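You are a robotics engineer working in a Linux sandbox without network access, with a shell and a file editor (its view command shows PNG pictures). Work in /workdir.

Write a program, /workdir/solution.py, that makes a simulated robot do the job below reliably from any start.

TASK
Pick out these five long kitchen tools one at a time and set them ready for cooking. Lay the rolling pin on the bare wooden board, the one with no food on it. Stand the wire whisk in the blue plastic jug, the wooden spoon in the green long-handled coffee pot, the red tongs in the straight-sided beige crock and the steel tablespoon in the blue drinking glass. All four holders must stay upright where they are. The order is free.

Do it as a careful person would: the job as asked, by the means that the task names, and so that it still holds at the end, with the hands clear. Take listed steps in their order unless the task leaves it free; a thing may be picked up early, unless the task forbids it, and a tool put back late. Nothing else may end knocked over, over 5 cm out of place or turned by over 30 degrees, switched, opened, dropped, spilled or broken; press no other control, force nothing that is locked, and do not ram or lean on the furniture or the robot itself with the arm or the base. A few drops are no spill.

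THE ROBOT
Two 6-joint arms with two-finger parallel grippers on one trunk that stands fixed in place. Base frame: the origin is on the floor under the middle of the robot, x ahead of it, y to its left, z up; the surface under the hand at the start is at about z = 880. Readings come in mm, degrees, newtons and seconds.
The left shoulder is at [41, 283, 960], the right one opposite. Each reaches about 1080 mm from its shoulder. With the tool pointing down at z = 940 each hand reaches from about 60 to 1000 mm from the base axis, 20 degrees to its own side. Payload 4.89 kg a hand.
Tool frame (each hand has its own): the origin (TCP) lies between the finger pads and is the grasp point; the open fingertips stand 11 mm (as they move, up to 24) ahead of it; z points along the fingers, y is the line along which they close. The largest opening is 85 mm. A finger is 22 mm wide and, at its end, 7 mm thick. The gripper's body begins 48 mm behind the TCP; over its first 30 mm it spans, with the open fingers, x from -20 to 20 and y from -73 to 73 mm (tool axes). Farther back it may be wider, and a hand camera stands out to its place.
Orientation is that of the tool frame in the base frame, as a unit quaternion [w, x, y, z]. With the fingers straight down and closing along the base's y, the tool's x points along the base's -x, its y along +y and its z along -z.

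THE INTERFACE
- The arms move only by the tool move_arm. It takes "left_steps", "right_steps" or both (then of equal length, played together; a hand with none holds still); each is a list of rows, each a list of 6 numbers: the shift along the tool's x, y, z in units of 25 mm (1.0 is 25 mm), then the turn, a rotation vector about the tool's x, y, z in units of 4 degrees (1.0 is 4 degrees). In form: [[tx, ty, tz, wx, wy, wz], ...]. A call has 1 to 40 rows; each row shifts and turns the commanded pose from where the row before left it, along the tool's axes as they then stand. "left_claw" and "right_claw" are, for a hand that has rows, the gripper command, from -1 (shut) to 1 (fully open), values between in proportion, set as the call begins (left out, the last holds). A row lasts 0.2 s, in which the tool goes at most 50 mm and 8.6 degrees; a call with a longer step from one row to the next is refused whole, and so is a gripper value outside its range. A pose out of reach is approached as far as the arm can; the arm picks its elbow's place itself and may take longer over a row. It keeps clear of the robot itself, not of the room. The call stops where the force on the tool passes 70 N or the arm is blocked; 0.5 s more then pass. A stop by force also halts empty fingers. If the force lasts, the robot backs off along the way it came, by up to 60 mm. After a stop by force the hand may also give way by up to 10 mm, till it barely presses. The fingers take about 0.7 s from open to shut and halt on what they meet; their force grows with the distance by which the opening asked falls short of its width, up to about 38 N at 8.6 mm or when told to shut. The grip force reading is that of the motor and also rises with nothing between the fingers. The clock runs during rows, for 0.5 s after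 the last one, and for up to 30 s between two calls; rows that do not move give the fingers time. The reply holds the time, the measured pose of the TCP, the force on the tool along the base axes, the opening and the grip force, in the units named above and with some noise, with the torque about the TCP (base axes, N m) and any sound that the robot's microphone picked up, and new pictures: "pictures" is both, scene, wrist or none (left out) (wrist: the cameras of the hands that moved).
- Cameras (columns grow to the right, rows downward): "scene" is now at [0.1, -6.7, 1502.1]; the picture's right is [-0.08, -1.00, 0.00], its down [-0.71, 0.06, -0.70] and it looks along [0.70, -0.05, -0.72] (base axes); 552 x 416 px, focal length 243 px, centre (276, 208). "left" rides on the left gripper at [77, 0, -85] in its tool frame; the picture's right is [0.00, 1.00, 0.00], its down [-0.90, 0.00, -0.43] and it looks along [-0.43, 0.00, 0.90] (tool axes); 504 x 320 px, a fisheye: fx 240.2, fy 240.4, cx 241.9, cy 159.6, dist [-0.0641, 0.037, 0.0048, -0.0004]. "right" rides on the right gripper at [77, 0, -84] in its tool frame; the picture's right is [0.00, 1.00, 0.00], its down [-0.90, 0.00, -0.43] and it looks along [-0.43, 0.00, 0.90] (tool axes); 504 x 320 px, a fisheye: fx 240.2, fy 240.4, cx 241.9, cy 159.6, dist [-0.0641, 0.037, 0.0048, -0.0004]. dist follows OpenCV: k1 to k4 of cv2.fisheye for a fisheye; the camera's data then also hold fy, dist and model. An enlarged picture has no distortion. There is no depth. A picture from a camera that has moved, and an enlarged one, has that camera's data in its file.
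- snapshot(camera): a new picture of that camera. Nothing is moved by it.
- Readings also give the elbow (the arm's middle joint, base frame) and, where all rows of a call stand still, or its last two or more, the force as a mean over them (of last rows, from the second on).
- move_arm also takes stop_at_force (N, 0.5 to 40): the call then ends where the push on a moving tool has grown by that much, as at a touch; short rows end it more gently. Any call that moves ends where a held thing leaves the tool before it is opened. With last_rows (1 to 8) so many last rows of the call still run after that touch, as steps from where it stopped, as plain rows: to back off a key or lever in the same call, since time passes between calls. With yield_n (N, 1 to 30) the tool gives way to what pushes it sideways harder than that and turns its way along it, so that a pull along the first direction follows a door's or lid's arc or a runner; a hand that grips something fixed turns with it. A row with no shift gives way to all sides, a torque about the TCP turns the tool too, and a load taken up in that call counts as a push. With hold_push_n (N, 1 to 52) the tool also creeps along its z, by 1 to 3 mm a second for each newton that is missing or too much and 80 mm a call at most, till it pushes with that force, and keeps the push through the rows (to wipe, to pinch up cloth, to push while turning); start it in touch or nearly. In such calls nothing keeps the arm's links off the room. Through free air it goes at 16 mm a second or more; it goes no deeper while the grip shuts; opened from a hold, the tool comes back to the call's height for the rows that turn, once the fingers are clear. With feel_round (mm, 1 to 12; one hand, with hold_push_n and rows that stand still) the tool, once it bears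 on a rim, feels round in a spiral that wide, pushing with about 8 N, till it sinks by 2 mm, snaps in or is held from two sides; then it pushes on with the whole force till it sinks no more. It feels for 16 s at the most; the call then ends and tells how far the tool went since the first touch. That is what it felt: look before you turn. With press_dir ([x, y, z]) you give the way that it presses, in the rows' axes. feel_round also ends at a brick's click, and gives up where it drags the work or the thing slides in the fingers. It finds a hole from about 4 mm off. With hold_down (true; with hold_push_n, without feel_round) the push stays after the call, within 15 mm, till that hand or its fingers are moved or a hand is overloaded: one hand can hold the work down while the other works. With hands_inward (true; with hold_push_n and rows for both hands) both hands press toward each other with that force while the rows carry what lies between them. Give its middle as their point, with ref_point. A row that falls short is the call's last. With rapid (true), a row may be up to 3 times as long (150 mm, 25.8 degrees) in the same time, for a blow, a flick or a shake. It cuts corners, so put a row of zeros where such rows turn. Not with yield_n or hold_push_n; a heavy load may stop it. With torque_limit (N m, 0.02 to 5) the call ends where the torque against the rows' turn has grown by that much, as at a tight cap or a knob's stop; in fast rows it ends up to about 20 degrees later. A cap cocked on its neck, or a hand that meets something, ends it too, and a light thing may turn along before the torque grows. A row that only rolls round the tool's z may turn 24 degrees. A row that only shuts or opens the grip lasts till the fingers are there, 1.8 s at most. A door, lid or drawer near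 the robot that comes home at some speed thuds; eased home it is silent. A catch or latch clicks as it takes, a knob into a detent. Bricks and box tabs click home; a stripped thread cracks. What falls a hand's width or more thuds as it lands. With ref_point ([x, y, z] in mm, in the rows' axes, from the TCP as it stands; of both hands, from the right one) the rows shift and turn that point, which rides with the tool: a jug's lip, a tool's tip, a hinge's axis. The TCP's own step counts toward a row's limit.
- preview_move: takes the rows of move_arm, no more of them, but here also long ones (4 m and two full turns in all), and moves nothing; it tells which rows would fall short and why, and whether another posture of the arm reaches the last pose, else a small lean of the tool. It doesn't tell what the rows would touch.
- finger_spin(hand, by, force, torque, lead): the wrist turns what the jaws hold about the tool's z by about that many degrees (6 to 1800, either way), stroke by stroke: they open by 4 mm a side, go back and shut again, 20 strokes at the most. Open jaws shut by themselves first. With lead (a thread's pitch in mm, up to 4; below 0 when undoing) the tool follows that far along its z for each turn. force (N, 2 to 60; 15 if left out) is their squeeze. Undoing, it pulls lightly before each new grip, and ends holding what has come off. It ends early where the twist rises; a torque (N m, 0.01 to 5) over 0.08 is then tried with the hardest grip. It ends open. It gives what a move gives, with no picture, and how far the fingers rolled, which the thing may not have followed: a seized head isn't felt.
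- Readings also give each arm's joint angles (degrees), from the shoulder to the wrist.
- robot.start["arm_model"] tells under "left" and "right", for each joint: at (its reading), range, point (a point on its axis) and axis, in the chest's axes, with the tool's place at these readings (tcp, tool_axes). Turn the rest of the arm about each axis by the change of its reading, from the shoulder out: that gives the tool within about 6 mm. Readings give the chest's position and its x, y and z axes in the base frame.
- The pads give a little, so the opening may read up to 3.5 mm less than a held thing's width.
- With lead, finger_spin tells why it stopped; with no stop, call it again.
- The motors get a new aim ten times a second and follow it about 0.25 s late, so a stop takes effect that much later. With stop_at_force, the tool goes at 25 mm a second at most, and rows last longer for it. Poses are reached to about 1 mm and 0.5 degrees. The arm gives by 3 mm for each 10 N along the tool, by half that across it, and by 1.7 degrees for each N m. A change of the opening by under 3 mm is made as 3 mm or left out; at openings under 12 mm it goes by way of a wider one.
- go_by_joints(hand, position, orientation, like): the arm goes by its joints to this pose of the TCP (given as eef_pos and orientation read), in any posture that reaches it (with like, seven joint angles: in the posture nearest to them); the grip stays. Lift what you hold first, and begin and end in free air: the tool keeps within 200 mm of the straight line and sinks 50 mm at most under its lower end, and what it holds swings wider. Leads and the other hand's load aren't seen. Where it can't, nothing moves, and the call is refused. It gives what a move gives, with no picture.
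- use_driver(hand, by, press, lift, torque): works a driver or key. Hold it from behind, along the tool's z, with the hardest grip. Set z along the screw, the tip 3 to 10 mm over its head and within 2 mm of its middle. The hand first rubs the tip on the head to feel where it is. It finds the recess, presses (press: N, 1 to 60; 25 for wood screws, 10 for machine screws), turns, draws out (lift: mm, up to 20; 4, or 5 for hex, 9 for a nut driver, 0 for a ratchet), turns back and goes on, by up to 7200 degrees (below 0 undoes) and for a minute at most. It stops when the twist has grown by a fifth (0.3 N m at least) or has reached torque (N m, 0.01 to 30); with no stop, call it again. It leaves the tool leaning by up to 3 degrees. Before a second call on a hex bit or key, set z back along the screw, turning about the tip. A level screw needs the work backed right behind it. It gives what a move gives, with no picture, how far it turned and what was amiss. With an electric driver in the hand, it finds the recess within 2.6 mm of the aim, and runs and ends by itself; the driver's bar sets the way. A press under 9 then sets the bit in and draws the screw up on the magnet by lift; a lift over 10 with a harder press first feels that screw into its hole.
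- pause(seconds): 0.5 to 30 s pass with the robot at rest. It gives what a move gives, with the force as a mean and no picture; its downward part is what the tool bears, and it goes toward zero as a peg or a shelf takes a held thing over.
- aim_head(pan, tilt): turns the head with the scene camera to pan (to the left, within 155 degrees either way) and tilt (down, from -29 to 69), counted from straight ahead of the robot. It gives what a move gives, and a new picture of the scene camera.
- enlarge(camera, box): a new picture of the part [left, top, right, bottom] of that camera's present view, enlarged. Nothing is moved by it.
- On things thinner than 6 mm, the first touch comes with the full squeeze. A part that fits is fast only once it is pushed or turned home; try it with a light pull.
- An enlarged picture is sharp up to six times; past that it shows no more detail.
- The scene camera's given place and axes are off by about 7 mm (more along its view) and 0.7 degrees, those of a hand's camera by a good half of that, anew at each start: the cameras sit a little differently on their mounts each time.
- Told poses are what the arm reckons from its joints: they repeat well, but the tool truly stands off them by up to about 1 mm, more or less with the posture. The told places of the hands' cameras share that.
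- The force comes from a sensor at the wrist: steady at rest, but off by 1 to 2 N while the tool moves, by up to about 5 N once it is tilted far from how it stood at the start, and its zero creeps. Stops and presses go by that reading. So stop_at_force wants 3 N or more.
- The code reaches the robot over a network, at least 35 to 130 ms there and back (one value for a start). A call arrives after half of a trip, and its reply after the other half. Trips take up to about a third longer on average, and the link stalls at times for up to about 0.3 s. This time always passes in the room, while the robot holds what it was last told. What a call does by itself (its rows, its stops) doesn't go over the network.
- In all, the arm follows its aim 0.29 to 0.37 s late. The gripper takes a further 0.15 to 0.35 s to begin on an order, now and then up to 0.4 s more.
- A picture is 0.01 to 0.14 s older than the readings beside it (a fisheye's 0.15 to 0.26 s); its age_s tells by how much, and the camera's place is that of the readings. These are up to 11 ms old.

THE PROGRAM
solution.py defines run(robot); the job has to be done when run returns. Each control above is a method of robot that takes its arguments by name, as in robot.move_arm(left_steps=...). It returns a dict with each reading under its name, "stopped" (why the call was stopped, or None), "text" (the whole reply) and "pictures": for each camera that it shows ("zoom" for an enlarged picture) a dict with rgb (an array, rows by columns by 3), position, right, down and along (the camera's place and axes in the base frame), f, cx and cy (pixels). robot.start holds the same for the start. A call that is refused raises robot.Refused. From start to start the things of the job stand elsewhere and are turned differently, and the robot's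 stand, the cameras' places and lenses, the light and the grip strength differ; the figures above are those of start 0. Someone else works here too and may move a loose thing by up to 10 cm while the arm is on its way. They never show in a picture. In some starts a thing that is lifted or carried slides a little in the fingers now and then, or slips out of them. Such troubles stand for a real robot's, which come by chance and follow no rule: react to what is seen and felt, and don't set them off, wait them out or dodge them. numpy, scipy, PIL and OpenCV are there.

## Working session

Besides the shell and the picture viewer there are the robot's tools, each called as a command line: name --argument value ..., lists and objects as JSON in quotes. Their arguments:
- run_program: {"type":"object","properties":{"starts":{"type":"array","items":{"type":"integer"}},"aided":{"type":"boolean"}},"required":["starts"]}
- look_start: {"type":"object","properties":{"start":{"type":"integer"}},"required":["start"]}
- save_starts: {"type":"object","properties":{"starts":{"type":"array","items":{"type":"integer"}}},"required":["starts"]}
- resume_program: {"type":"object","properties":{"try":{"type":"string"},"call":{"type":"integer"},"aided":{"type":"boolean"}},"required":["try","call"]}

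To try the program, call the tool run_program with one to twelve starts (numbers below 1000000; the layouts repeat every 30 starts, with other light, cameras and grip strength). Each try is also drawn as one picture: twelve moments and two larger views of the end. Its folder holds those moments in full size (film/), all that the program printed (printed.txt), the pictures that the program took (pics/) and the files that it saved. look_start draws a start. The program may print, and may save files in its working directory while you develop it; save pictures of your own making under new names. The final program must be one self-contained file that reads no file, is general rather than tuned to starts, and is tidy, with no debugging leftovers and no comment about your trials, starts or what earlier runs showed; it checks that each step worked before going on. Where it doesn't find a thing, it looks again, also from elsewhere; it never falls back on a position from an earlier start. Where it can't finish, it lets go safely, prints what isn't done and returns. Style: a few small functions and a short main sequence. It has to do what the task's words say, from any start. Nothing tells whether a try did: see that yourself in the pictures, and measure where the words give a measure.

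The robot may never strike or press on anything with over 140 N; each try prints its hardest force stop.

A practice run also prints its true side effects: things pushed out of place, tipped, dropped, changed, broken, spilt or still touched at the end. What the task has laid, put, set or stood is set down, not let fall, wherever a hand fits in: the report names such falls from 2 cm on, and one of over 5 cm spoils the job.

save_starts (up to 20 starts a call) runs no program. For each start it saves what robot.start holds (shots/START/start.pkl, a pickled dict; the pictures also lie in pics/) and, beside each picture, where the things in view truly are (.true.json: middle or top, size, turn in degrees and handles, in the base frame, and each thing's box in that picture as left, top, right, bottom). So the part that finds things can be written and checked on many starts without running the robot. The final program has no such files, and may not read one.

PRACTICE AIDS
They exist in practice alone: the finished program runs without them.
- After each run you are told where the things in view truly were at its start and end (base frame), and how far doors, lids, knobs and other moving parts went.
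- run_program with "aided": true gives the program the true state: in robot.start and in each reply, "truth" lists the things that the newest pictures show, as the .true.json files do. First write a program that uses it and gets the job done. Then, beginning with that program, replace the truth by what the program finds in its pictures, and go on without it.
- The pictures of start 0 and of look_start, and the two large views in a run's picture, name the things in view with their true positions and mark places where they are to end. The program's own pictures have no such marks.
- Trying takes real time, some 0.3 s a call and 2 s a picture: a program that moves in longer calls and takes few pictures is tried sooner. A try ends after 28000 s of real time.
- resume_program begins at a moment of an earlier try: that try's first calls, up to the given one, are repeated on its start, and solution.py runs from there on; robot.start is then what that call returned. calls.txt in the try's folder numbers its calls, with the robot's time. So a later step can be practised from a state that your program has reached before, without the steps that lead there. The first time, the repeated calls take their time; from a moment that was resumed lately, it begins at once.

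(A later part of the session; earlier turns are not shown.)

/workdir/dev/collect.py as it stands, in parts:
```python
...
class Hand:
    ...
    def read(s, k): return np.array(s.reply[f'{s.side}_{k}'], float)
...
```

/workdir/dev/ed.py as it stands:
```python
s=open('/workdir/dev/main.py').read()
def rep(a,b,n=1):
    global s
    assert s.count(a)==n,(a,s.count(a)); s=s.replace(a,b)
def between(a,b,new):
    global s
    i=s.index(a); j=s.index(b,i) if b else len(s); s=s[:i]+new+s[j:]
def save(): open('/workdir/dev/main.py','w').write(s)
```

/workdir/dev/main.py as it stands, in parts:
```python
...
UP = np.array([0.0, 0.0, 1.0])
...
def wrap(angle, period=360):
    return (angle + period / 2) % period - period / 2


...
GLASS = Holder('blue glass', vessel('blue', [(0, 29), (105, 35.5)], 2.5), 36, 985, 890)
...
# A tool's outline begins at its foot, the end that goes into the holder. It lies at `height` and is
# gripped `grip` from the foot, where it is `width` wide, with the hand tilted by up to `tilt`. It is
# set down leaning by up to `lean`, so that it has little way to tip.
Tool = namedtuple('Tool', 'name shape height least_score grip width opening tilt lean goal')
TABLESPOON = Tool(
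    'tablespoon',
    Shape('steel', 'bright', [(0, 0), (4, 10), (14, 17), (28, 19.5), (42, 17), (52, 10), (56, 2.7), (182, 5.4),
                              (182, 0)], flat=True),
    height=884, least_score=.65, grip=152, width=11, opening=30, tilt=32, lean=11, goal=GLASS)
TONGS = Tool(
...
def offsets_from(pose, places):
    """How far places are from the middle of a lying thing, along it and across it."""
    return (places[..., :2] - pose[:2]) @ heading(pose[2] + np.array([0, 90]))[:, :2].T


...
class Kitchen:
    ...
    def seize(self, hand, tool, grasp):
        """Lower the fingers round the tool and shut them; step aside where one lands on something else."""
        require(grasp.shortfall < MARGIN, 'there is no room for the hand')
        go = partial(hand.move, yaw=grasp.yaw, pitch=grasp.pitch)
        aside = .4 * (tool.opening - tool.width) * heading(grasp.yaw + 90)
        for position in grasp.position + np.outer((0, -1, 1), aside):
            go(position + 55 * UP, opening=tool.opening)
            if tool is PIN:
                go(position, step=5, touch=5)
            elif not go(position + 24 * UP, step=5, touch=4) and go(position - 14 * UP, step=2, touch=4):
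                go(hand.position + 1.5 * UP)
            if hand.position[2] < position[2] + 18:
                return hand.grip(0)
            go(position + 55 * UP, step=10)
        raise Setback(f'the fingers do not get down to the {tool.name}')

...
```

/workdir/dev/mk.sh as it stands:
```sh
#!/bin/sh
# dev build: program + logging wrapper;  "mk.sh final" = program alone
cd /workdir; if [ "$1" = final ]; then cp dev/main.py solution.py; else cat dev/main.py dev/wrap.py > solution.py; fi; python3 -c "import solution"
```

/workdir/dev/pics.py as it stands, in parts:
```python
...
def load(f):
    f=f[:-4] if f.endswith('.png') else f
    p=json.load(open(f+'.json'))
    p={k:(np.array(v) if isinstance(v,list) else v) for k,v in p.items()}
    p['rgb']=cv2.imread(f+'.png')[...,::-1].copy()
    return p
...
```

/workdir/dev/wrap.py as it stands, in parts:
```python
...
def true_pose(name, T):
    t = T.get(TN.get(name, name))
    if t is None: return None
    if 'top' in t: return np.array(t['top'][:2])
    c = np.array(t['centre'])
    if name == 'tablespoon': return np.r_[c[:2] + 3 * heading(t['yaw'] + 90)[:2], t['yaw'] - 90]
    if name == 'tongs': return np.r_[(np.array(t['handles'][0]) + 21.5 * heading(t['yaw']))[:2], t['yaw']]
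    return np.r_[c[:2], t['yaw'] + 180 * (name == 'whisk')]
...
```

```bash
cd /workdir; export OMP_NUM_THREADS=1; cat > /tmp/e.py <<'EOF'
exec(open('/workdir/dev/ed.py').read())
rep('''# gripped `grip` from the foot, where it is `width` wide, with the hand tilted by up to `tilt`. It is
# set down leaning by up to `lean`, so that it has little way to tip.
Tool = namedtuple('Tool', 'name shape height least_score grip width opening tilt lean goal')
''','''# gripped `grip` from the foot, where it is `width` wide, with the hand tilted by up to `tilt`. It is
# set down leaning by up to `lean`, so that it has little way to tip. The fingertips shut `clearance`
# above what it lies on; a very thin tool is only held well if they stay pressed down.
Tool = namedtuple('Tool', 'name shape height least_score grip width opening tilt lean goal clearance', defaults=[1.5])
''')
rep("tilt=32, lean=11, goal=GLASS)","tilt=32, lean=11, goal=GLASS, clearance=-.5)")
rep("go(hand.position + 1.5 * UP)","go(hand.position + tool.clearance * UP)")
save()
EOF
python3 /tmp/e.py; awk 'length>120' dev/main.py; sh dev/mk.sh final; cp dev/main.py dev/main_v8.py
python3 - <<'EOF'
import sys; sys.path.insert(0,'/workdir/dev')
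from lib import *
for run in sorted(glob.glob('runs/0[01]*')):
    if not os.path.exists(run+'/log.pkl'): continue
    try: L=pickle.load(open(run+'/log.pkl','rb'))
    except Exception: continue
    pr=open(run+'/printed.txt').read()
    if 'missed' not in pr: continue
    prev=None
    for l in L:
        if not isinstance(l,dict) or 'all' not in l: continue
        p=true_pose('whisk',l['all'])
        if p is None: continue
        if prev is not None and np.hypot(*(p-prev)[:2])>15 and l['all']['whisk']['centre'][2]<930:
            print(run[5:],l['kind'],'along/across',offsets_from(prev,p).round(),'turn',wrap(p[2]-prev[2]), [x for x in pr.split('\n') if 'missed' in x][:1]); break
        prev=p
EOF
```

```text
016_start108 survey along/across [-43. -78.] turn 1.0 ['whisk: the fingers missed the whisk']
017_start104 survey along/across [-32. -53.] turn 2.0 ['whisk: the fingers missed the whisk']
018_start120 survey along/across [-19. -77.] turn 16.0 ['whisk: the fingers missed the whisk']
019_start156 survey along/across [-19. -70.] turn 2.0 ['whisk: the fingers missed the whisk']
019_start161 survey along/across [ -5. -79.] turn 11.0 ['whisk: the fingers missed the whisk']
019_start165 survey along/across [-27. -88.] turn 14.0 ['whisk: the fingers missed the whisk']
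019_start173 survey along/across [-44. -51.] turn 0.0 ['whisk: the fingers missed the whisk']
```

```bash
cd /workdir; diff dev/main.py solution.py && python3 -c "print([s%30 for s in (40009,41000,42022,43013,44007,45029,46029,47006,48002,49024,50015,51008)])"
```

```text
[19, 20, 22, 23, 27, 29, 9, 26, 2, 4, 5, 8]
```

run_program --starts '[40009,41000,42022,43013,44007,45029,46029,47006,48002,49024,50015,51008]'

```text
start 40009: the program ran to its end; ended at 429 s after 204 calls; force stops 0; side effects: none; picture: runs/034_start40009/film.png
truly, at the start (base frame, mm): rolling pin middle [665.0, 70.0, 915.0], turned 180.0 degrees; bread board middle [598.0, -375.0, 886.0], turned 54.0 degrees; tablespoon middle [623.0, -174.0, 883.0], turned 98.0 degrees; tumbler top [969.0, 101.0, 890.0], turned 173.0 degrees; tongs middle [704.0, -16.0, 905.0], turned 177.0 degrees; whisk middle [700.0, 145.0, 911.0], turned 180.0 degrees; jug top [720.0, 408.0, 884.0], turned -83.0 degrees; wooden spoon middle [700.0, 1.0, 892.0], turned -179.0 degrees; rakweh top [590.0, 370.0, 884.0], turned 90.0 degrees; coffee pot middle [590.0, 439.0, 955.0], turned 90.0 degrees; round baking tray middle [700.0, 70.0, 894.0], turned 90.0 degrees; orange half middle [823.0, -325.0, 915.0], turned 90.0 degrees; yoghurt crock middle [850.0, -180.0, 933.0], turned 90.0 degrees
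truly, at the end (base frame, mm): rolling pin middle [603.0, -369.0, 920.0], turned -126.0 degrees; bread board middle [598.0, -375.0, 886.0], turned 54.0 degrees; tablespoon middle [976.0, 81.0, 970.0], turned 108.0 degrees; tumbler top [969.0, 101.0, 890.0], turned 173.0 degrees; tongs middle [899.0, -182.0, 1004.0], turned -19.0 degrees; whisk middle [753.0, 411.0, 1007.0], turned -175.0 degrees; jug top [719.0, 408.0, 884.0], turned -84.0 degrees; wooden spoon middle [635.0, 372.0, 1005.0], turned 10.0 degrees; rakweh top [590.0, 370.0, 884.0], turned 90.0 degrees
truly, parts that move: coffee mill crank turns from 0 (shut) to 360 (open) degrees: 0 at the start, 0 to 0 on the way, 0 at the end; nutcracker crank turns from 0 (shut) to 1080 (open) degrees: 0 at the start, 0 to 0 on the way, 0 at the end; nutcracker ram slides from 0 (shut) to 31 (open) mm: 0 at the start, 0 to 0 on the way, 0 at the end; citrus press ram slides from 0 (shut) to 75 (open) mm: -0 at the start, -0 to -0 on the way, -0 at the end; dough press ram slides from 0 (shut) to 86 (open) mm: -0 at the start, -0 to -0 on the way, -0 at the end
All five tools are in their places.

start 41000: the program ran to its end; ended at 433 s after 200 calls; force stops 0; side effects: none; picture: runs/034_start41000/film.png
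truly, at the start (base frame, mm): rolling pin middle [615.0, 20.0, 915.0], turned 180.0 degrees; bread board middle [570.0, -467.0, 886.0], turned 113.0 degrees; tablespoon middle [584.0, -225.0, 883.0], turned 90.0 degrees; tumbler top [939.0, -25.0, 890.0], turned 66.0 degrees; tongs middle [654.0, -66.0, 905.0], turned 177.0 degrees; laban crock top [800.0, -230.0, 886.0], turned 90.0 degrees; whisk middle [650.0, 95.0, 911.0], turned 180.0 degrees; jug top [676.0, 395.0, 884.0], turned 94.0 degrees; wooden spoon middle [650.0, -49.0, 892.0], turned -179.0 degrees; yoghurt crock middle [800.0, -230.0, 933.0], turned 90.0 degrees; orange half middle [773.0, -375.0, 915.0], turned 90.0 degrees; round baking tray middle [650.0, 20.0, 894.0], turned 90.0 degrees; coffee pot middle [508.0, 360.0, 955.0], turned -96.0 degrees; lemon half middle [773.0, -470.0, 911.0], turned 90.0 degrees; orange half middle [867.0, -375.0, 915.0], turned 90.0 degrees; fruit board middle [820.0, -470.0, 888.0], turned -90.0 degrees
truly, at the end (base frame, mm): rolling pin middle [573.0, -473.0, 920.0], turned 113.0 degrees; bread board middle [570.0, -467.0, 886.0], turned 113.0 degrees; tablespoon middle [963.0, -15.0, 976.0], turned 103.0 degrees; tumbler top [939.0, -25.0, 890.0], turned 65.0 degrees; tongs middle [850.0, -227.0, 1004.0], turned -15.0 degrees; laban crock top [800.0, -230.0, 886.0], turned 90.0 degrees; whisk middle [710.0, 394.0, 1007.0], turned -177.0 degrees; jug top [675.0, 395.0, 884.0], turned 94.0 degrees; wooden spoon middle [561.0, 438.0, 1004.0], turned 17.0 degrees; rakweh top [515.0, 428.0, 884.0], turned -96.0 degrees
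truly, parts that move: coffee mill crank turns from 0 (shut) to 360 (open) degrees: 0 at the start, 0 to 0 on the way, 0 at the end; nutcracker crank turns from 0 (shut) to 1080 (open) degrees: 0 at the start, 0 to 0 on the way, 0 at the end; nutcracker ram slides from 0 (shut) to 31 (open) mm: 0 at the start, 0 to 0 on the way, 0 at the end; citrus press ram slides from 0 (shut) to 75 (open) mm: -0 at the start, -0 to -0 on the way, -0 at the end
All five tools are in their places.

start 42022: the program ran to its end; ended at 420 s after 202 calls; force stops 0; side effects: none; picture: runs/034_start42022/film.png
truly, at the start (base frame, mm): rolling pin middle [565.0, -30.0, 915.0], turned -180.0 degrees; bread board middle [530.0, -400.0, 886.0], turned -180.0 degrees; tablespoon middle [534.0, -275.0, 883.0], turned 90.0 degrees; tumbler top [896.0, -55.0, 890.0], turned 156.0 degrees; tongs middle [604.0, -116.0, 905.0], turned 177.0 degrees; laban crock top [750.0, -280.0, 886.0], turned 90.0 degrees; whisk middle [600.0, 45.0, 911.0], turned -180.0 degrees; jug top [640.0, 270.0, 884.0], turned 90.0 degrees; wooden spoon middle [600.0, -99.0, 892.0], turned -179.0 degrees; rakweh top [490.0, 270.0, 884.0], turned 90.0 degrees; coffee pot middle [490.0, 339.0, 955.0], turned 90.0 degrees; measuring jug middle [640.0, 295.0, 945.0], turned 90.0 degrees; yoghurt crock middle [750.0, -280.0, 933.0], turned 90.0 degrees; dough ball middle [770.0, 225.0, 909.0], turned 90.0 degrees; orange half middle [723.0, -425.0, 915.0], turned 90.0 degrees; dough ball middle [770.0, 300.0, 909.0], turned 90.0 degrees
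truly, at the end (base frame, mm): rolling pin middle [532.0, -393.0, 920.0], turned -166.0 degrees; bread board middle [530.0, -400.0, 886.0], turned -180.0 degrees; tablespoon middle [919.0, -42.0, 976.0], turned 106.0 degrees; tumbler top [896.0, -55.0, 890.0], turned 156.0 degrees; tongs middle [800.0, -278.0, 1007.0], turned -23.0 degrees; laban crock top [749.0, -279.0, 886.0], turned 90.0 degrees; whisk middle [674.0, 269.0, 1008.0], turned 177.0 degrees; jug top [640.0, 270.0, 884.0], turned 91.0 degrees; wooden spoon middle [536.0, 268.0, 1005.0], turned -1.0 degrees; rakweh top [490.0, 270.0, 884.0], turned 90.0 degrees
truly, parts that move: coffee mill crank turns from 0 (shut) to 360 (open) degrees: 0 at the start, 0 to 0 on the way, 0 at the end; nutcracker crank turns from 0 (shut) to 1080 (open) degrees: 0 at the start, 0 to 0 on the way, 0 at the end; nutcracker ram slides from 0 (shut) to 31 (open) mm: 0 at the start, 0 to 0 on the way, 0 at the end; citrus press ram slides from 0 (shut) to 75 (open) mm: -0 at the start, -0 to -0 on the way, -0 at the end; dough press lever turns from 0 (shut) to 85 (open) degrees: -0 at the start, -0 to -0 on the way, -0 at the end
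All five tools are in their places.

start 43013: the program ran to its end; ended at 427 s after 202 calls; force stops 0; side effects: none; picture: runs/034_start43013/film.png
truly, at the start (base frame, mm): rolling pin middle [665.0, 20.0, 915.0], turned 180.0 degrees; bread board middle [630.0, -350.0, 886.0], turned 180.0 degrees; tablespoon middle [634.0, -225.0, 883.0], turned 90.0 degrees; tumbler top [952.0, -28.0, 890.0], turned 76.0 degrees; tongs middle [704.0, -66.0, 905.0], turned 177.0 degrees; laban crock top [850.0, -230.0, 886.0], turned 90.0 degrees; whisk middle [700.0, 95.0, 911.0], turned 180.0 degrees; jug top [740.0, 320.0, 884.0], turned 90.0 degrees; wooden spoon middle [700.0, -49.0, 892.0], turned -179.0 degrees; rakweh top [561.0, 437.0, 884.0], turned 87.0 degrees; measuring jug middle [740.0, 345.0, 945.0], turned 90.0 degrees; round baking tray middle [700.0, 20.0, 894.0], turned 90.0 degrees; coffee pot middle [564.0, 506.0, 955.0], turned 87.0 degrees; yoghurt crock middle [850.0, -230.0, 933.0], turned 90.0 degrees; orange half middle [823.0, -375.0, 915.0], turned 90.0 degrees
truly, at the end (base frame, mm): rolling pin middle [639.0, -346.0, 920.0], turned -168.0 degrees; bread board middle [630.0, -350.0, 886.0], turned -180.0 degrees; tablespoon middle [978.0, -21.0, 977.0], turned 106.0 degrees; tumbler top [952.0, -28.0, 890.0], turned 76.0 degrees; tongs middle [899.0, -235.0, 1004.0], turned -21.0 degrees; laban crock top [850.0, -230.0, 886.0], turned 91.0 degrees; whisk middle [774.0, 316.0, 1007.0], turned 176.0 degrees; jug top [739.0, 320.0, 884.0], turned 90.0 degrees; wooden spoon middle [606.0, 448.0, 1004.0], turned 15.0 degrees; rakweh top [561.0, 437.0, 884.0], turned 87.0 degrees
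truly, parts that move: coffee mill crank turns from 0 (shut) to 360 (open) degrees: 0 at the start, 0 to 0 on the way, 0 at the end; nutcracker crank turns from 0 (shut) to 1080 (open) degrees: 0 at the start, 0 to 0 on the way, 0 at the end; nutcracker ram slides from 0 (shut) to 31 (open) mm: 0 at the start, 0 to 0 on the way, 0 at the end; citrus press ram slides from 0 (shut) to 75 (open) mm: -0 at the start, -0 to -0 on the way, -0 at the end; dough press lever turns from 0 (shut) to 85 (open) degrees: -0 at the start, -0 to -0 on the way, -0 at the end
All five tools are in their places.

start 44007: the program ran to its end; ended at 421 s after 202 calls; force stops 0; side effects: none; picture: runs/034_start44007/film.png
truly, at the start (base frame, mm): rolling pin middle [615.0, 20.0, 915.0], turned 180.0 degrees; bread board middle [590.0, -486.0, 886.0], turned 108.0 degrees; tablespoon middle [529.0, -262.0, 883.0], turned 96.0 degrees; tumbler top [949.0, -19.0, 890.0], turned -126.0 degrees; tongs middle [654.0, -66.0, 905.0], turned 177.0 degrees; laban crock top [800.0, -230.0, 886.0], turned 90.0 degrees; whisk middle [650.0, 95.0, 911.0], turned 180.0 degrees; jug top [671.0, 441.0, 884.0], turned 81.0 degrees; wooden spoon middle [650.0, -49.0, 892.0], turned -179.0 degrees; rakweh top [485.0, 314.0, 884.0], turned 81.0 degrees; coffee pot middle [496.0, 382.0, 955.0], turned 81.0 degrees; yoghurt crock middle [800.0, -230.0, 933.0], turned 90.0 degrees; round baking tray middle [650.0, 20.0, 894.0], turned 90.0 degrees; measuring jug middle [675.0, 465.0, 945.0], turned 81.0 degrees; orange half middle [773.0, -375.0, 915.0], turned 90.0 degrees; dough ball middle [820.0, 275.0, 909.0], turned 90.0 degrees
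truly, at the end (base frame, mm): rolling pin middle [593.0, -498.0, 920.0], turned 109.0 degrees; bread board middle [590.0, -486.0, 886.0], turned 108.0 degrees; tablespoon middle [975.0, -12.0, 977.0], turned 105.0 degrees; tumbler top [949.0, -19.0, 890.0], turned -126.0 degrees; tongs middle [848.0, -237.0, 1004.0], turned -22.0 degrees; laban crock top [800.0, -230.0, 886.0], turned 90.0 degrees; whisk middle [700.0, 454.0, 1007.0], turned -156.0 degrees; jug top [669.0, 440.0, 884.0], turned 82.0 degrees; wooden spoon middle [532.0, 321.0, 1004.0], turned 5.0 degrees; rakweh top [485.0, 314.0, 884.0], turned 81.0 degrees
truly, parts that move: coffee mill crank turns from 0 (shut) to 360 (open) degrees: 0 at the start, 0 to 0 on the way, 0 at the end; nutcracker crank turns from 0 (shut) to 1080 (open) degrees: 0 at the start, 0 to 0 on the way, 0 at the end; nutcracker ram slides from 0 (shut) to 31 (open) mm: 0 at the start, 0 to 0 on the way, 0 at the end; citrus press ram slides from 0 (shut) to 75 (open) mm: -0 at the start, -0 to -0 on the way, -0 at the end; dough press lever turns from 0 (shut) to 85 (open) degrees: -0 at the start, -0 to -0 on the way, -0 at the end
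All five tools are in their places.

start 45029: the program ran to its end; ended at 487 s after 228 calls; force stops 0; side effects: none; picture: runs/034_start45029/film.png
truly, at the start (base frame, mm): rolling pin middle [615.0, 20.0, 915.0], turned 180.0 degrees; bread board middle [557.0, -463.0, 886.0], turned 137.0 degrees; tablespoon middle [550.0, -227.0, 883.0], turned -94.0 degrees; tumbler top [912.0, -33.0, 890.0], turned 6.0 degrees; tongs middle [654.0, -66.0, 904.0], turned 177.0 degrees; laban crock top [800.0, -230.0, 886.0], turned 90.0 degrees; whisk middle [647.0, 142.0, 911.0], turned 180.0 degrees; jug top [690.0, 320.0, 884.0], turned 90.0 degrees; wooden spoon middle [650.0, -49.0, 892.0], turned -179.0 degrees; rakweh top [540.0, 320.0, 884.0], turned 90.0 degrees; coffee pot middle [540.0, 389.0, 955.0], turned 90.0 degrees; measuring jug middle [690.0, 345.0, 945.0], turned 90.0 degrees; round baking tray middle [650.0, 20.0, 894.0], turned 90.0 degrees; yoghurt crock middle [800.0, -230.0, 933.0], turned 90.0 degrees; dough ball middle [820.0, 275.0, 909.0], turned 90.0 degrees; orange half middle [773.0, -375.0, 915.0], turned 90.0 degrees
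truly, at the end (base frame, mm): rolling pin middle [569.0, -469.0, 920.0], turned 137.0 degrees; bread board middle [557.0, -463.0, 886.0], turned 137.0 degrees; tablespoon middle [938.0, -28.0, 976.0], turned 111.0 degrees; tumbler top [912.0, -33.0, 890.0], turned 6.0 degrees; tongs middle [850.0, -226.0, 1005.0], turned -18.0 degrees; laban crock top [800.0, -230.0, 886.0], turned 90.0 degrees; whisk middle [724.0, 317.0, 1007.0], turned 176.0 degrees; jug top [690.0, 320.0, 884.0], turned 90.0 degrees; wooden spoon middle [585.0, 331.0, 1005.0], turned 9.0 degrees; rakweh top [540.0, 320.0, 884.0], turned 90.0 degrees
truly, parts that move: coffee mill crank turns from 0 (shut) to 360 (open) degrees: 0 at the start, 0 to 0 on the way, 0 at the end; nutcracker crank turns from 0 (shut) to 1080 (open) degrees: 0 at the start, 0 to 0 on the way, 0 at the end; nutcracker ram slides from 0 (shut) to 31 (open) mm: 0 at the start, 0 to 0 on the way, 0 at the end; citrus press ram slides from 0 (shut) to 75 (open) mm: -0 at the start, -0 to -0 on the way, -0 at the end; dough press lever turns from 0 (shut) to 85 (open) degrees: -0 at the start, -0 to -0 on the way, -0 at the end
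whisk: the fingers missed the whisk
All five tools are in their places.

start 46029: the program ran to its end; ended at 565 s after 266 calls; force stops 0; side effects: none; picture: runs/034_start46029/film.png
truly, at the start (base frame, mm): rolling pin middle [615.0, 20.0, 915.0], turned -180.0 degrees; bread board middle [529.0, -538.0, 886.0], turned 89.0 degrees; tablespoon middle [584.0, -225.0, 883.0], turned 90.0 degrees; tumbler top [962.0, 33.0, 890.0], turned 162.0 degrees; tongs middle [654.0, -66.0, 905.0], turned 177.0 degrees; laban crock top [800.0, -230.0, 886.0], turned 90.0 degrees; whisk middle [650.0, 95.0, 911.0], turned -180.0 degrees; jug top [690.0, 320.0, 884.0], turned 90.0 degrees; wooden spoon middle [650.0, -49.0, 892.0], turned -179.0 degrees; rakweh top [515.0, 445.0, 884.0], turned 100.0 degrees; orange half middle [773.0, -375.0, 915.0], turned 90.0 degrees; yoghurt crock middle [800.0, -230.0, 933.0], turned 90.0 degrees; lemon half middle [773.0, -470.0, 911.0], turned 90.0 degrees; orange half middle [867.0, -375.0, 915.0], turned 90.0 degrees; fruit board middle [820.0, -470.0, 888.0], turned -90.0 degrees; round baking tray middle [650.0, 20.0, 894.0], turned 90.0 degrees
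truly, at the end (base frame, mm): rolling pin middle [503.0, -549.0, 920.0], turned 90.0 degrees; bread board middle [529.0, -538.0, 886.0], turned 89.0 degrees; tablespoon middle [986.0, 43.0, 976.0], turned 113.0 degrees; tumbler top [962.0, 33.0, 890.0], turned 162.0 degrees; tongs middle [849.0, -235.0, 1005.0], turned -24.0 degrees; laban crock top [800.0, -230.0, 886.0], turned 90.0 degrees; whisk middle [721.0, 316.0, 1007.0], turned 176.0 degrees; jug top [686.0, 319.0, 884.0], turned 90.0 degrees; wooden spoon middle [557.0, 467.0, 1005.0], turned 23.0 degrees; rakweh top [515.0, 445.0, 884.0], turned 100.0 degrees; coffee pot middle [503.0, 513.0, 955.0], turned 100.0 degrees
truly, parts that move: coffee mill crank turns from 0 (shut) to 360 (open) degrees: 0 at the start, 0 to 0 on the way, 0 at the end; nutcracker crank turns from 0 (shut) to 1080 (open) degrees: 0 at the start, 0 to 0 on the way, 0 at the end; nutcracker ram slides from 0 (shut) to 31 (open) mm: 0 at the start, 0 to 0 on the way, 0 at the end; dough press lever turns from 0 (shut) to 85 (open) degrees: -0 at the start, -0 to -0 on the way, -0 at the end; citrus press ram slides from 0 (shut) to 75 (open) mm: -0 at the start, -0 to -0 on the way, -0 at the end; top table linen drawer slides from 0 (shut) to 580 (open) mm: 0 at the start, 0 to 0 on the way, 0 at the end
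rolling pin: stopped in row 5 (right hand): the held thing left the tool; the commanded pose is now the measured one
whisk: stopped in row 7 (left hand): the held thing left the tool; the commanded pose is now the measured one
All five tools are in their places.

start 47006: the program ran to its end; ended at 437 s after 202 calls; force stops 0; side effects: none; picture: runs/034_start47006/film.png
truly, at the start (base frame, mm): rolling pin middle [565.0, -30.0, 915.0], turned 180.0 degrees; bread board middle [529.0, -618.0, 886.0], turned 78.0 degrees; tablespoon middle [534.0, -275.0, 883.0], turned 90.0 degrees; tumbler top [894.0, -7.0, 890.0], turned -159.0 degrees; tongs middle [604.0, -116.0, 905.0], turned 177.0 degrees; laban crock top [750.0, -280.0, 886.0], turned 90.0 degrees; whisk middle [600.0, 45.0, 911.0], turned 180.0 degrees; jug top [640.0, 270.0, 884.0], turned 90.0 degrees; wooden spoon middle [600.0, -99.0, 892.0], turned -179.0 degrees; rakweh top [490.0, 270.0, 884.0], turned 90.0 degrees; coffee pot middle [490.0, 339.0, 955.0], turned 90.0 degrees; measuring jug middle [640.0, 295.0, 945.0], turned 90.0 degrees; round baking tray middle [600.0, -30.0, 894.0], turned 90.0 degrees; yoghurt crock middle [750.0, -280.0, 933.0], turned 90.0 degrees; orange half middle [723.0, -425.0, 915.0], turned 90.0 degrees; dough ball middle [770.0, 225.0, 909.0], turned 90.0 degrees
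truly, at the end (base frame, mm): rolling pin middle [526.0, -632.0, 920.0], turned 78.0 degrees; bread board middle [529.0, -618.0, 886.0], turned 78.0 degrees; tablespoon middle [921.0, -3.0, 977.0], turned 108.0 degrees; tumbler top [894.0, -7.0, 890.0], turned -159.0 degrees; tongs middle [798.0, -292.0, 1005.0], turned -30.0 degrees; laban crock top [750.0, -280.0, 886.0], turned 90.0 degrees; whisk middle [674.0, 271.0, 1007.0], turned -179.0 degrees; jug top [640.0, 270.0, 884.0], turned 90.0 degrees; wooden spoon middle [536.0, 269.0, 1005.0], turned -2.0 degrees; rakweh top [490.0, 270.0, 884.0], turned 90.0 degrees
truly, parts that move: coffee mill crank turns from 0 (shut) to 360 (open) degrees: 0 at the start, 0 to 0 on the way, 0 at the end; nutcracker crank turns from 0 (shut) to 1080 (open) degrees: 0 at the start, 0 to 0 on the way, 0 at the end; nutcracker ram slides from 0 (shut) to 31 (open) mm: 0 at the start, 0 to 0 on the way, 0 at the end; dough press lever turns from 0 (shut) to 85 (open) degrees: -0 at the start, -0 to -0 on the way, -0 at the end; citrus press ram slides from 0 (shut) to 75 (open) mm: -0 at the start, -0 to -0 on the way, -0 at the end; top table linen drawer slides from 0 (shut) to 580 (open) mm: 0 at the start, 0 to 0 on the way, 0 at the end
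All five tools are in their places.

start 48002: the program ran to its end; ended at 500 s after 228 calls; force stops 0; side effects: none; picture: runs/034_start48002/film.png
truly, at the start (base frame, mm): rolling pin middle [665.0, 20.0, 915.0], turned -180.0 degrees; bread board middle [646.0, -430.0, 886.0], turned -108.0 degrees; tablespoon middle [606.0, -223.0, 883.0], turned -85.0 degrees; tumbler top [986.0, -12.0, 890.0], turned -158.0 degrees; tongs middle [704.0, -66.0, 905.0], turned 177.0 degrees; laban crock top [850.0, -230.0, 886.0], turned 90.0 degrees; whisk middle [700.0, 95.0, 911.0], turned -180.0 degrees; jug top [740.0, 320.0, 884.0], turned 90.0 degrees; wooden spoon middle [700.0, -49.0, 892.0], turned -179.0 degrees; orange half middle [823.0, -375.0, 915.0], turned 90.0 degrees; measuring jug middle [740.0, 345.0, 945.0], turned 90.0 degrees; yoghurt crock middle [850.0, -230.0, 933.0], turned 90.0 degrees; coffee pot middle [597.0, 496.0, 955.0], turned 0.0 degrees; lemon half middle [823.0, -470.0, 911.0], turned 90.0 degrees; orange half middle [917.0, -375.0, 915.0], turned 90.0 degrees; round baking tray middle [700.0, 20.0, 894.0], turned 90.0 degrees
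truly, at the end (base frame, mm): rolling pin middle [652.0, -421.0, 920.0], turned -109.0 degrees; bread board middle [646.0, -430.0, 886.0], turned -108.0 degrees; tablespoon middle [1005.0, 5.0, 976.0], turned 112.0 degrees; tumbler top [986.0, -12.0, 890.0], turned -158.0 degrees; tongs middle [899.0, -231.0, 1004.0], turned -15.0 degrees; laban crock top [850.0, -230.0, 886.0], turned 91.0 degrees; whisk middle [779.0, 313.0, 1003.0], turned 172.0 degrees; jug top [739.0, 320.0, 884.0], turned 90.0 degrees; wooden spoon middle [570.0, 517.0, 1005.0], turned 26.0 degrees; rakweh top [529.0, 496.0, 884.0], turned 0.0 degrees
truly, parts that move: right bowl cupboard door turns from 0 (shut) to 100 (open) degrees: 0 at the start, 0 to 0 on the way, 0 at the end; coffee mill crank turns from 0 (shut) to 360 (open) degrees: 0 at the start, 0 to 0 on the way, 0 at the end; nutcracker crank turns from 0 (shut) to 1080 (open) degrees: 0 at the start, 0 to 0 on the way, 0 at the end; nutcracker ram slides from 0 (shut) to 31 (open) mm: 0 at the start, 0 to 0 on the way, 0 at the end; citrus press ram slides from 0 (shut) to 75 (open) mm: -0 at the start, -0 to -0 on the way, -0 at the end; dough press lever turns from 0 (shut) to 85 (open) degrees: -0 at the start, -0 to -0 on the way, -0 at the end; dough press ram slides from 0 (shut) to 86 (open) mm: -0 at the start, -0 to -0 on the way, -0 at the end
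whisk: the fingers missed the whisk
All five tools are in their places.

start 49024: the program ran to its end; ended at 430 s after 204 calls; force stops 0; side effects: none; picture: runs/034_start49024/film.png
truly, at the start (base frame, mm): rolling pin middle [565.0, -30.0, 915.0], turned 180.0 degrees; bread board middle [489.0, -469.0, 886.0], turned -104.0 degrees; tablespoon middle [534.0, -275.0, 883.0], turned 90.0 degrees; tumbler top [880.0, -9.0, 890.0], turned -76.0 degrees; tongs middle [604.0, -116.0, 905.0], turned 177.0 degrees; laban crock top [750.0, -280.0, 886.0], turned 90.0 degrees; whisk middle [600.0, 45.0, 911.0], turned 180.0 degrees; jug top [636.0, 327.0, 884.0], turned -95.0 degrees; wooden spoon middle [600.0, -99.0, 892.0], turned -179.0 degrees; rakweh top [490.0, 270.0, 884.0], turned 90.0 degrees; measuring jug middle [634.0, 303.0, 945.0], turned -95.0 degrees; coffee pot middle [490.0, 339.0, 955.0], turned 90.0 degrees; dough ball middle [770.0, 225.0, 909.0], turned 90.0 degrees; dough ball middle [770.0, 300.0, 909.0], turned 90.0 degrees; yoghurt crock middle [750.0, -280.0, 933.0], turned 90.0 degrees; dough board middle [770.0, 300.0, 886.0], turned -90.0 degrees
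truly, at the end (base frame, mm): rolling pin middle [485.0, -483.0, 920.0], turned 76.0 degrees; bread board middle [489.0, -469.0, 886.0], turned -104.0 degrees; tablespoon middle [900.0, -6.0, 969.0], turned 113.0 degrees; tumbler top [880.0, -9.0, 890.0], turned -76.0 degrees; tongs middle [798.0, -290.0, 1004.0], turned -25.0 degrees; laban crock top [750.0, -280.0, 886.0], turned 90.0 degrees; whisk middle [671.0, 322.0, 1007.0], turned 171.0 degrees; jug top [636.0, 328.0, 884.0], turned -95.0 degrees; wooden spoon middle [536.0, 267.0, 1006.0], turned -2.0 degrees; rakweh top [490.0, 270.0, 884.0], turned 90.0 degrees
truly, parts that move: coffee mill crank turns from 0 (shut) to 360 (open) degrees: 0 at the start, 0 to 0 on the way, 0 at the end; nutcracker crank turns from 0 (shut) to 1080 (open) degrees: 0 at the start, 0 to 0 on the way, 0 at the end; dough press lever turns from 0 (shut) to 85 (open) degrees: -0 at the start, -0 to -0 on the way, -0 at the end; nutcracker ram slides from 0 (shut) to 31 (open) mm: 0 at the start, 0 to 0 on the way, 0 at the end; citrus press ram slides from 0 (shut) to 75 (open) mm: -0 at the start, -0 to -0 on the way, -0 at the end
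All five tools are in their places.

start 50015: the program ran to its end; ended at 491 s after 230 calls; force stops 0; side effects: none; picture: runs/034_start50015/film.png
truly, at the start (base frame, mm): rolling pin middle [615.0, 20.0, 915.0], turned 180.0 degrees; bread board middle [587.0, -527.0, 886.0], turned -81.0 degrees; tablespoon middle [532.0, -274.0, 883.0], turned -65.0 degrees; tumbler top [937.0, 38.0, 890.0], turned 86.0 degrees; tongs middle [654.0, -66.0, 904.0], turned 177.0 degrees; laban crock top [800.0, -230.0, 886.0], turned 90.0 degrees; whisk middle [639.0, 92.0, 911.0], turned 180.0 degrees; jug top [690.0, 320.0, 884.0], turned 90.0 degrees; wooden spoon middle [650.0, -49.0, 892.0], turned -179.0 degrees; rakweh top [492.0, 518.0, 884.0], turned 3.0 degrees; measuring jug middle [690.0, 345.0, 945.0], turned 90.0 degrees; round baking tray middle [650.0, 20.0, 894.0], turned 90.0 degrees; yoghurt crock middle [800.0, -230.0, 933.0], turned 90.0 degrees; coffee pot middle [561.0, 521.0, 955.0], turned 3.0 degrees; dough ball middle [820.0, 275.0, 909.0], turned 90.0 degrees; dough ball middle [820.0, 350.0, 909.0], turned 90.0 degrees
truly, at the end (base frame, mm): rolling pin middle [590.0, -538.0, 920.0], turned 98.0 degrees; bread board middle [587.0, -527.0, 886.0], turned -81.0 degrees; tablespoon middle [964.0, 44.0, 977.0], turned 116.0 degrees; tumbler top [937.0, 38.0, 890.0], turned 86.0 degrees; tongs middle [849.0, -230.0, 1004.0], turned -18.0 degrees; laban crock top [800.0, -230.0, 886.0], turned 90.0 degrees; whisk middle [724.0, 316.0, 1007.0], turned 178.0 degrees; jug top [689.0, 318.0, 884.0], turned 92.0 degrees; wooden spoon middle [529.0, 547.0, 1004.0], turned 35.0 degrees; rakweh top [492.0, 518.0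, 884.0], turned 2.0 degrees; coffee pot middle [560.0, 521.0, 955.0], turned 2.0 degrees
truly, parts that move: coffee mill crank turns from 0 (shut) to 360 (open) degrees: 0 at the start, 0 to 0 on the way, 0 at the end; nutcracker crank turns from 0 (shut) to 1080 (open) degrees: 0 at the start, 0 to 0 on the way, 0 at the end; nutcracker ram slides from 0 (shut) to 31 (open) mm: 0 at the start, 0 to 0 on the way, 0 at the end; citrus press ram slides from 0 (shut) to 75 (open) mm: -0 at the start, -0 to -0 on the way, -0 at the end; dough press lever turns from 0 (shut) to 85 (open) degrees: -0 at the start, -0 to -0 on the way, -0 at the end
whisk: stopped in row 6 (left hand): the held thing left the tool; the commanded pose is now the measured one
All five tools are in their places.

start 51008: the program ran to its end; ended at 451 s after 206 calls; force stops 0; side effects: none; picture: runs/034_start51008/film.png
truly, at the start (base frame, mm): rolling pin middle [665.0, 20.0, 915.0], turned 180.0 degrees; bread board middle [646.0, -541.0, 886.0], turned 86.0 degrees; tablespoon middle [574.0, -308.0, 883.0], turned -119.0 degrees; tumbler top [986.0, 8.0, 890.0], turned 16.0 degrees; tongs middle [704.0, -66.0, 905.0], turned 177.0 degrees; laban crock top [850.0, -230.0, 886.0], turned 90.0 degrees; whisk middle [700.0, 95.0, 911.0], turned 180.0 degrees; jug top [740.0, 320.0, 884.0], turned 90.0 degrees; wooden spoon middle [700.0, -49.0, 892.0], turned -179.0 degrees; rakweh top [590.0, 320.0, 884.0], turned 90.0 degrees; coffee pot middle [590.0, 389.0, 955.0], turned 90.0 degrees; round baking tray middle [700.0, 20.0, 894.0], turned 90.0 degrees; measuring jug middle [740.0, 345.0, 945.0], turned 90.0 degrees; dough ball middle [870.0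, 275.0, 909.0], turned 90.0 degrees; dough ball middle [870.0, 350.0, 909.0], turned 90.0 degrees; dough board middle [870.0, 350.0, 886.0], turned -90.0 degrees
truly, at the end (base frame, mm): rolling pin middle [646.0, -553.0, 920.0], turned 86.0 degrees; bread board middle [646.0, -541.0, 886.0], turned 86.0 degrees; tablespoon middle [1004.0, 15.0, 969.0], turned 121.0 degrees; tumbler top [986.0, 8.0, 890.0], turned 16.0 degrees; tongs middle [899.0, -233.0, 1005.0], turned -22.0 degrees; laban crock top [850.0, -229.0, 886.0], turned 90.0 degrees; whisk middle [773.0, 317.0, 1007.0], turned -179.0 degrees; jug top [739.0, 320.0, 884.0], turned 91.0 degrees; wooden spoon middle [636.0, 326.0, 1005.0], turned 7.0 degrees; rakweh top [590.0, 320.0, 884.0], turned 90.0 degrees
truly, parts that move: coffee mill crank turns from 0 (shut) to 360 (open) degrees: 0 at the start, 0 to 0 on the way, 0 at the end; nutcracker crank turns from 0 (shut) to 1080 (open) degrees: 0 at the start, 0 to 0 on the way, 0 at the end; nutcracker ram slides from 0 (shut) to 31 (open) mm: 0 at the start, 0 to 0 on the way, 0 at the end; citrus press ram slides from 0 (shut) to 75 (open) mm: -0 at the start, -0 to -0 on the way, -0 at the end; dough press lever turns from 0 (shut) to 85 (open) degrees: -0 at the start, -0 to -0 on the way, -0 at the end
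All five tools are in their places.
```

```bash
cd /workdir; diff dev/main.py solution.py && echo "solution.py is the clean build"; diff runs/034_start51008/solution.py solution.py && echo "same as tried"; grep -nE "open\(|pickle|truth|aided|debug|TODO|trial[^s]|start [0-9]" solution.py; python3 -m pyflakes solution.py 2>&1 | head; wc -l solution.py; python3 - <<'EOF'
from PIL import Image, ImageDraw
import glob
runs=sorted(glob.glob('runs/034_*'))
o=Image.new('RGB',(3*600,4*300))
for i,r in enumerate(runs):
    im=Image.open(sorted(glob.glob(r+'/film/*.png'))[-1]).convert('RGB'); w,h=im.size
    c=im.crop((int(w*.08),int(h*.12),int(w*.92),int(h*.68))).resize((600,300),Image.LANCZOS)
    ImageDraw.Draw(c).text((4,4),r[-5:],fill=(255,0,0)); o.paste(c,(i%3*600,i//3*300))
o.save('view/ends_034.png'); print(w,h)
EOF
```

```text
solution.py is the clean build
same as tried
python3.13: No module named pyflakes
778 solution.py
640 400
```

View /workdir/view/ends_034.png

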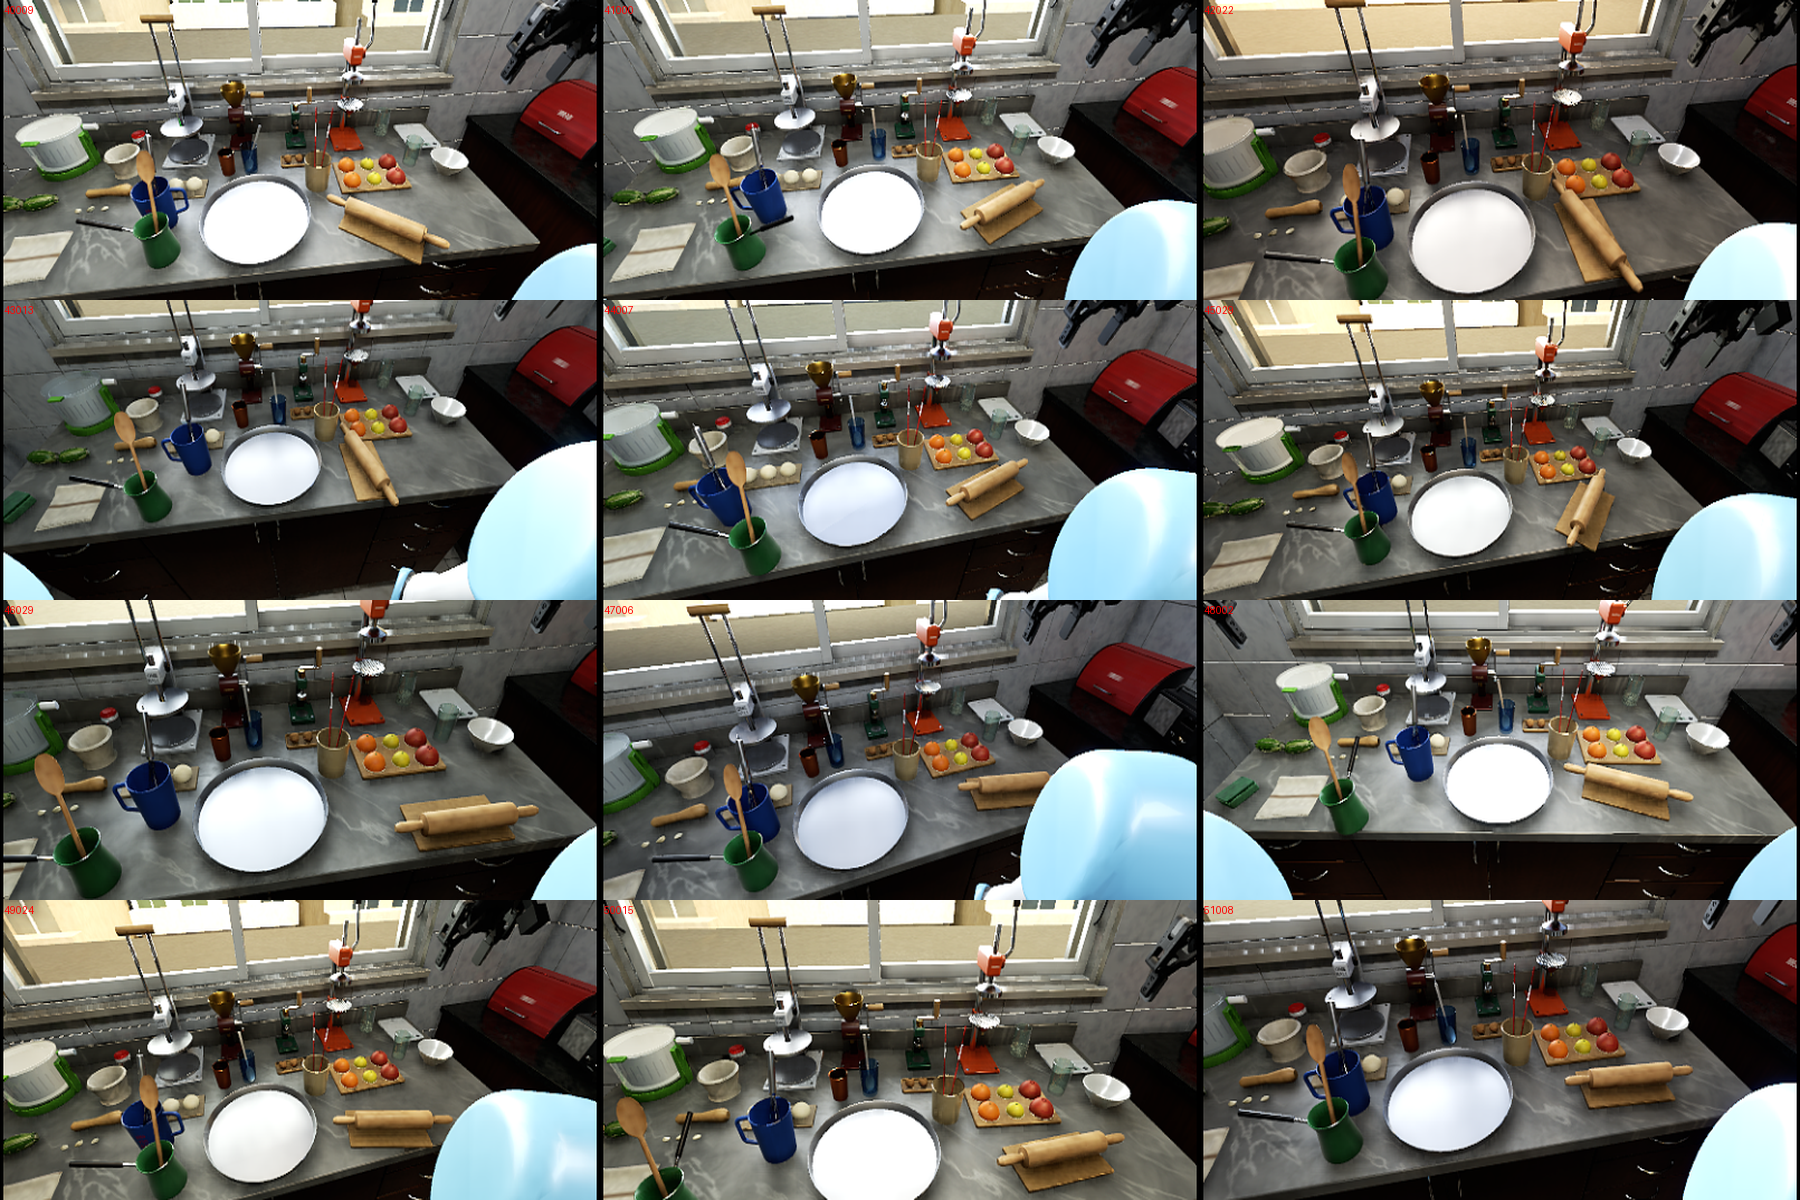

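View /workdir/runs/034_start46029/film.png

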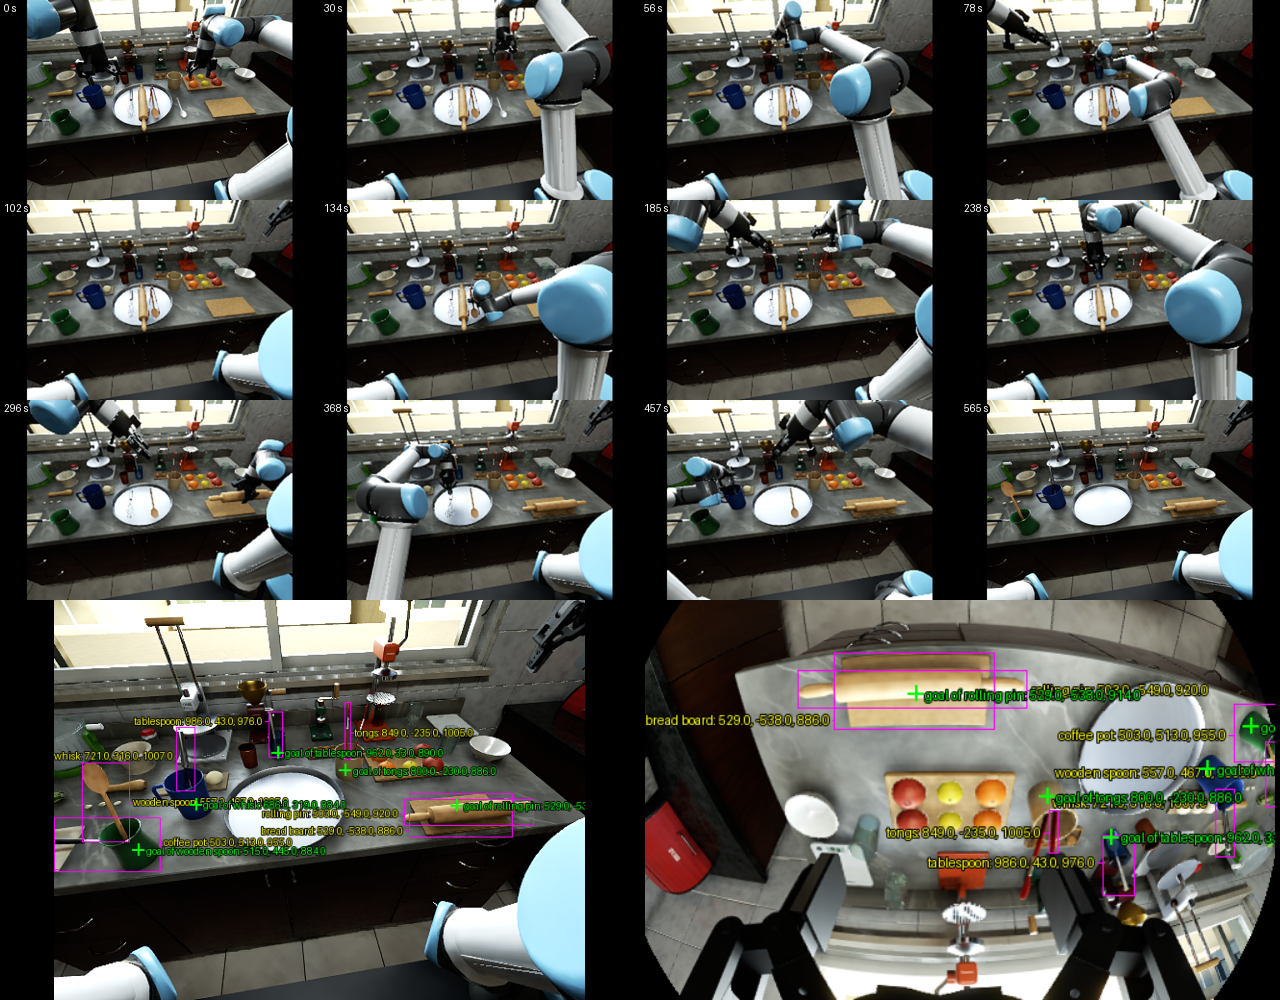

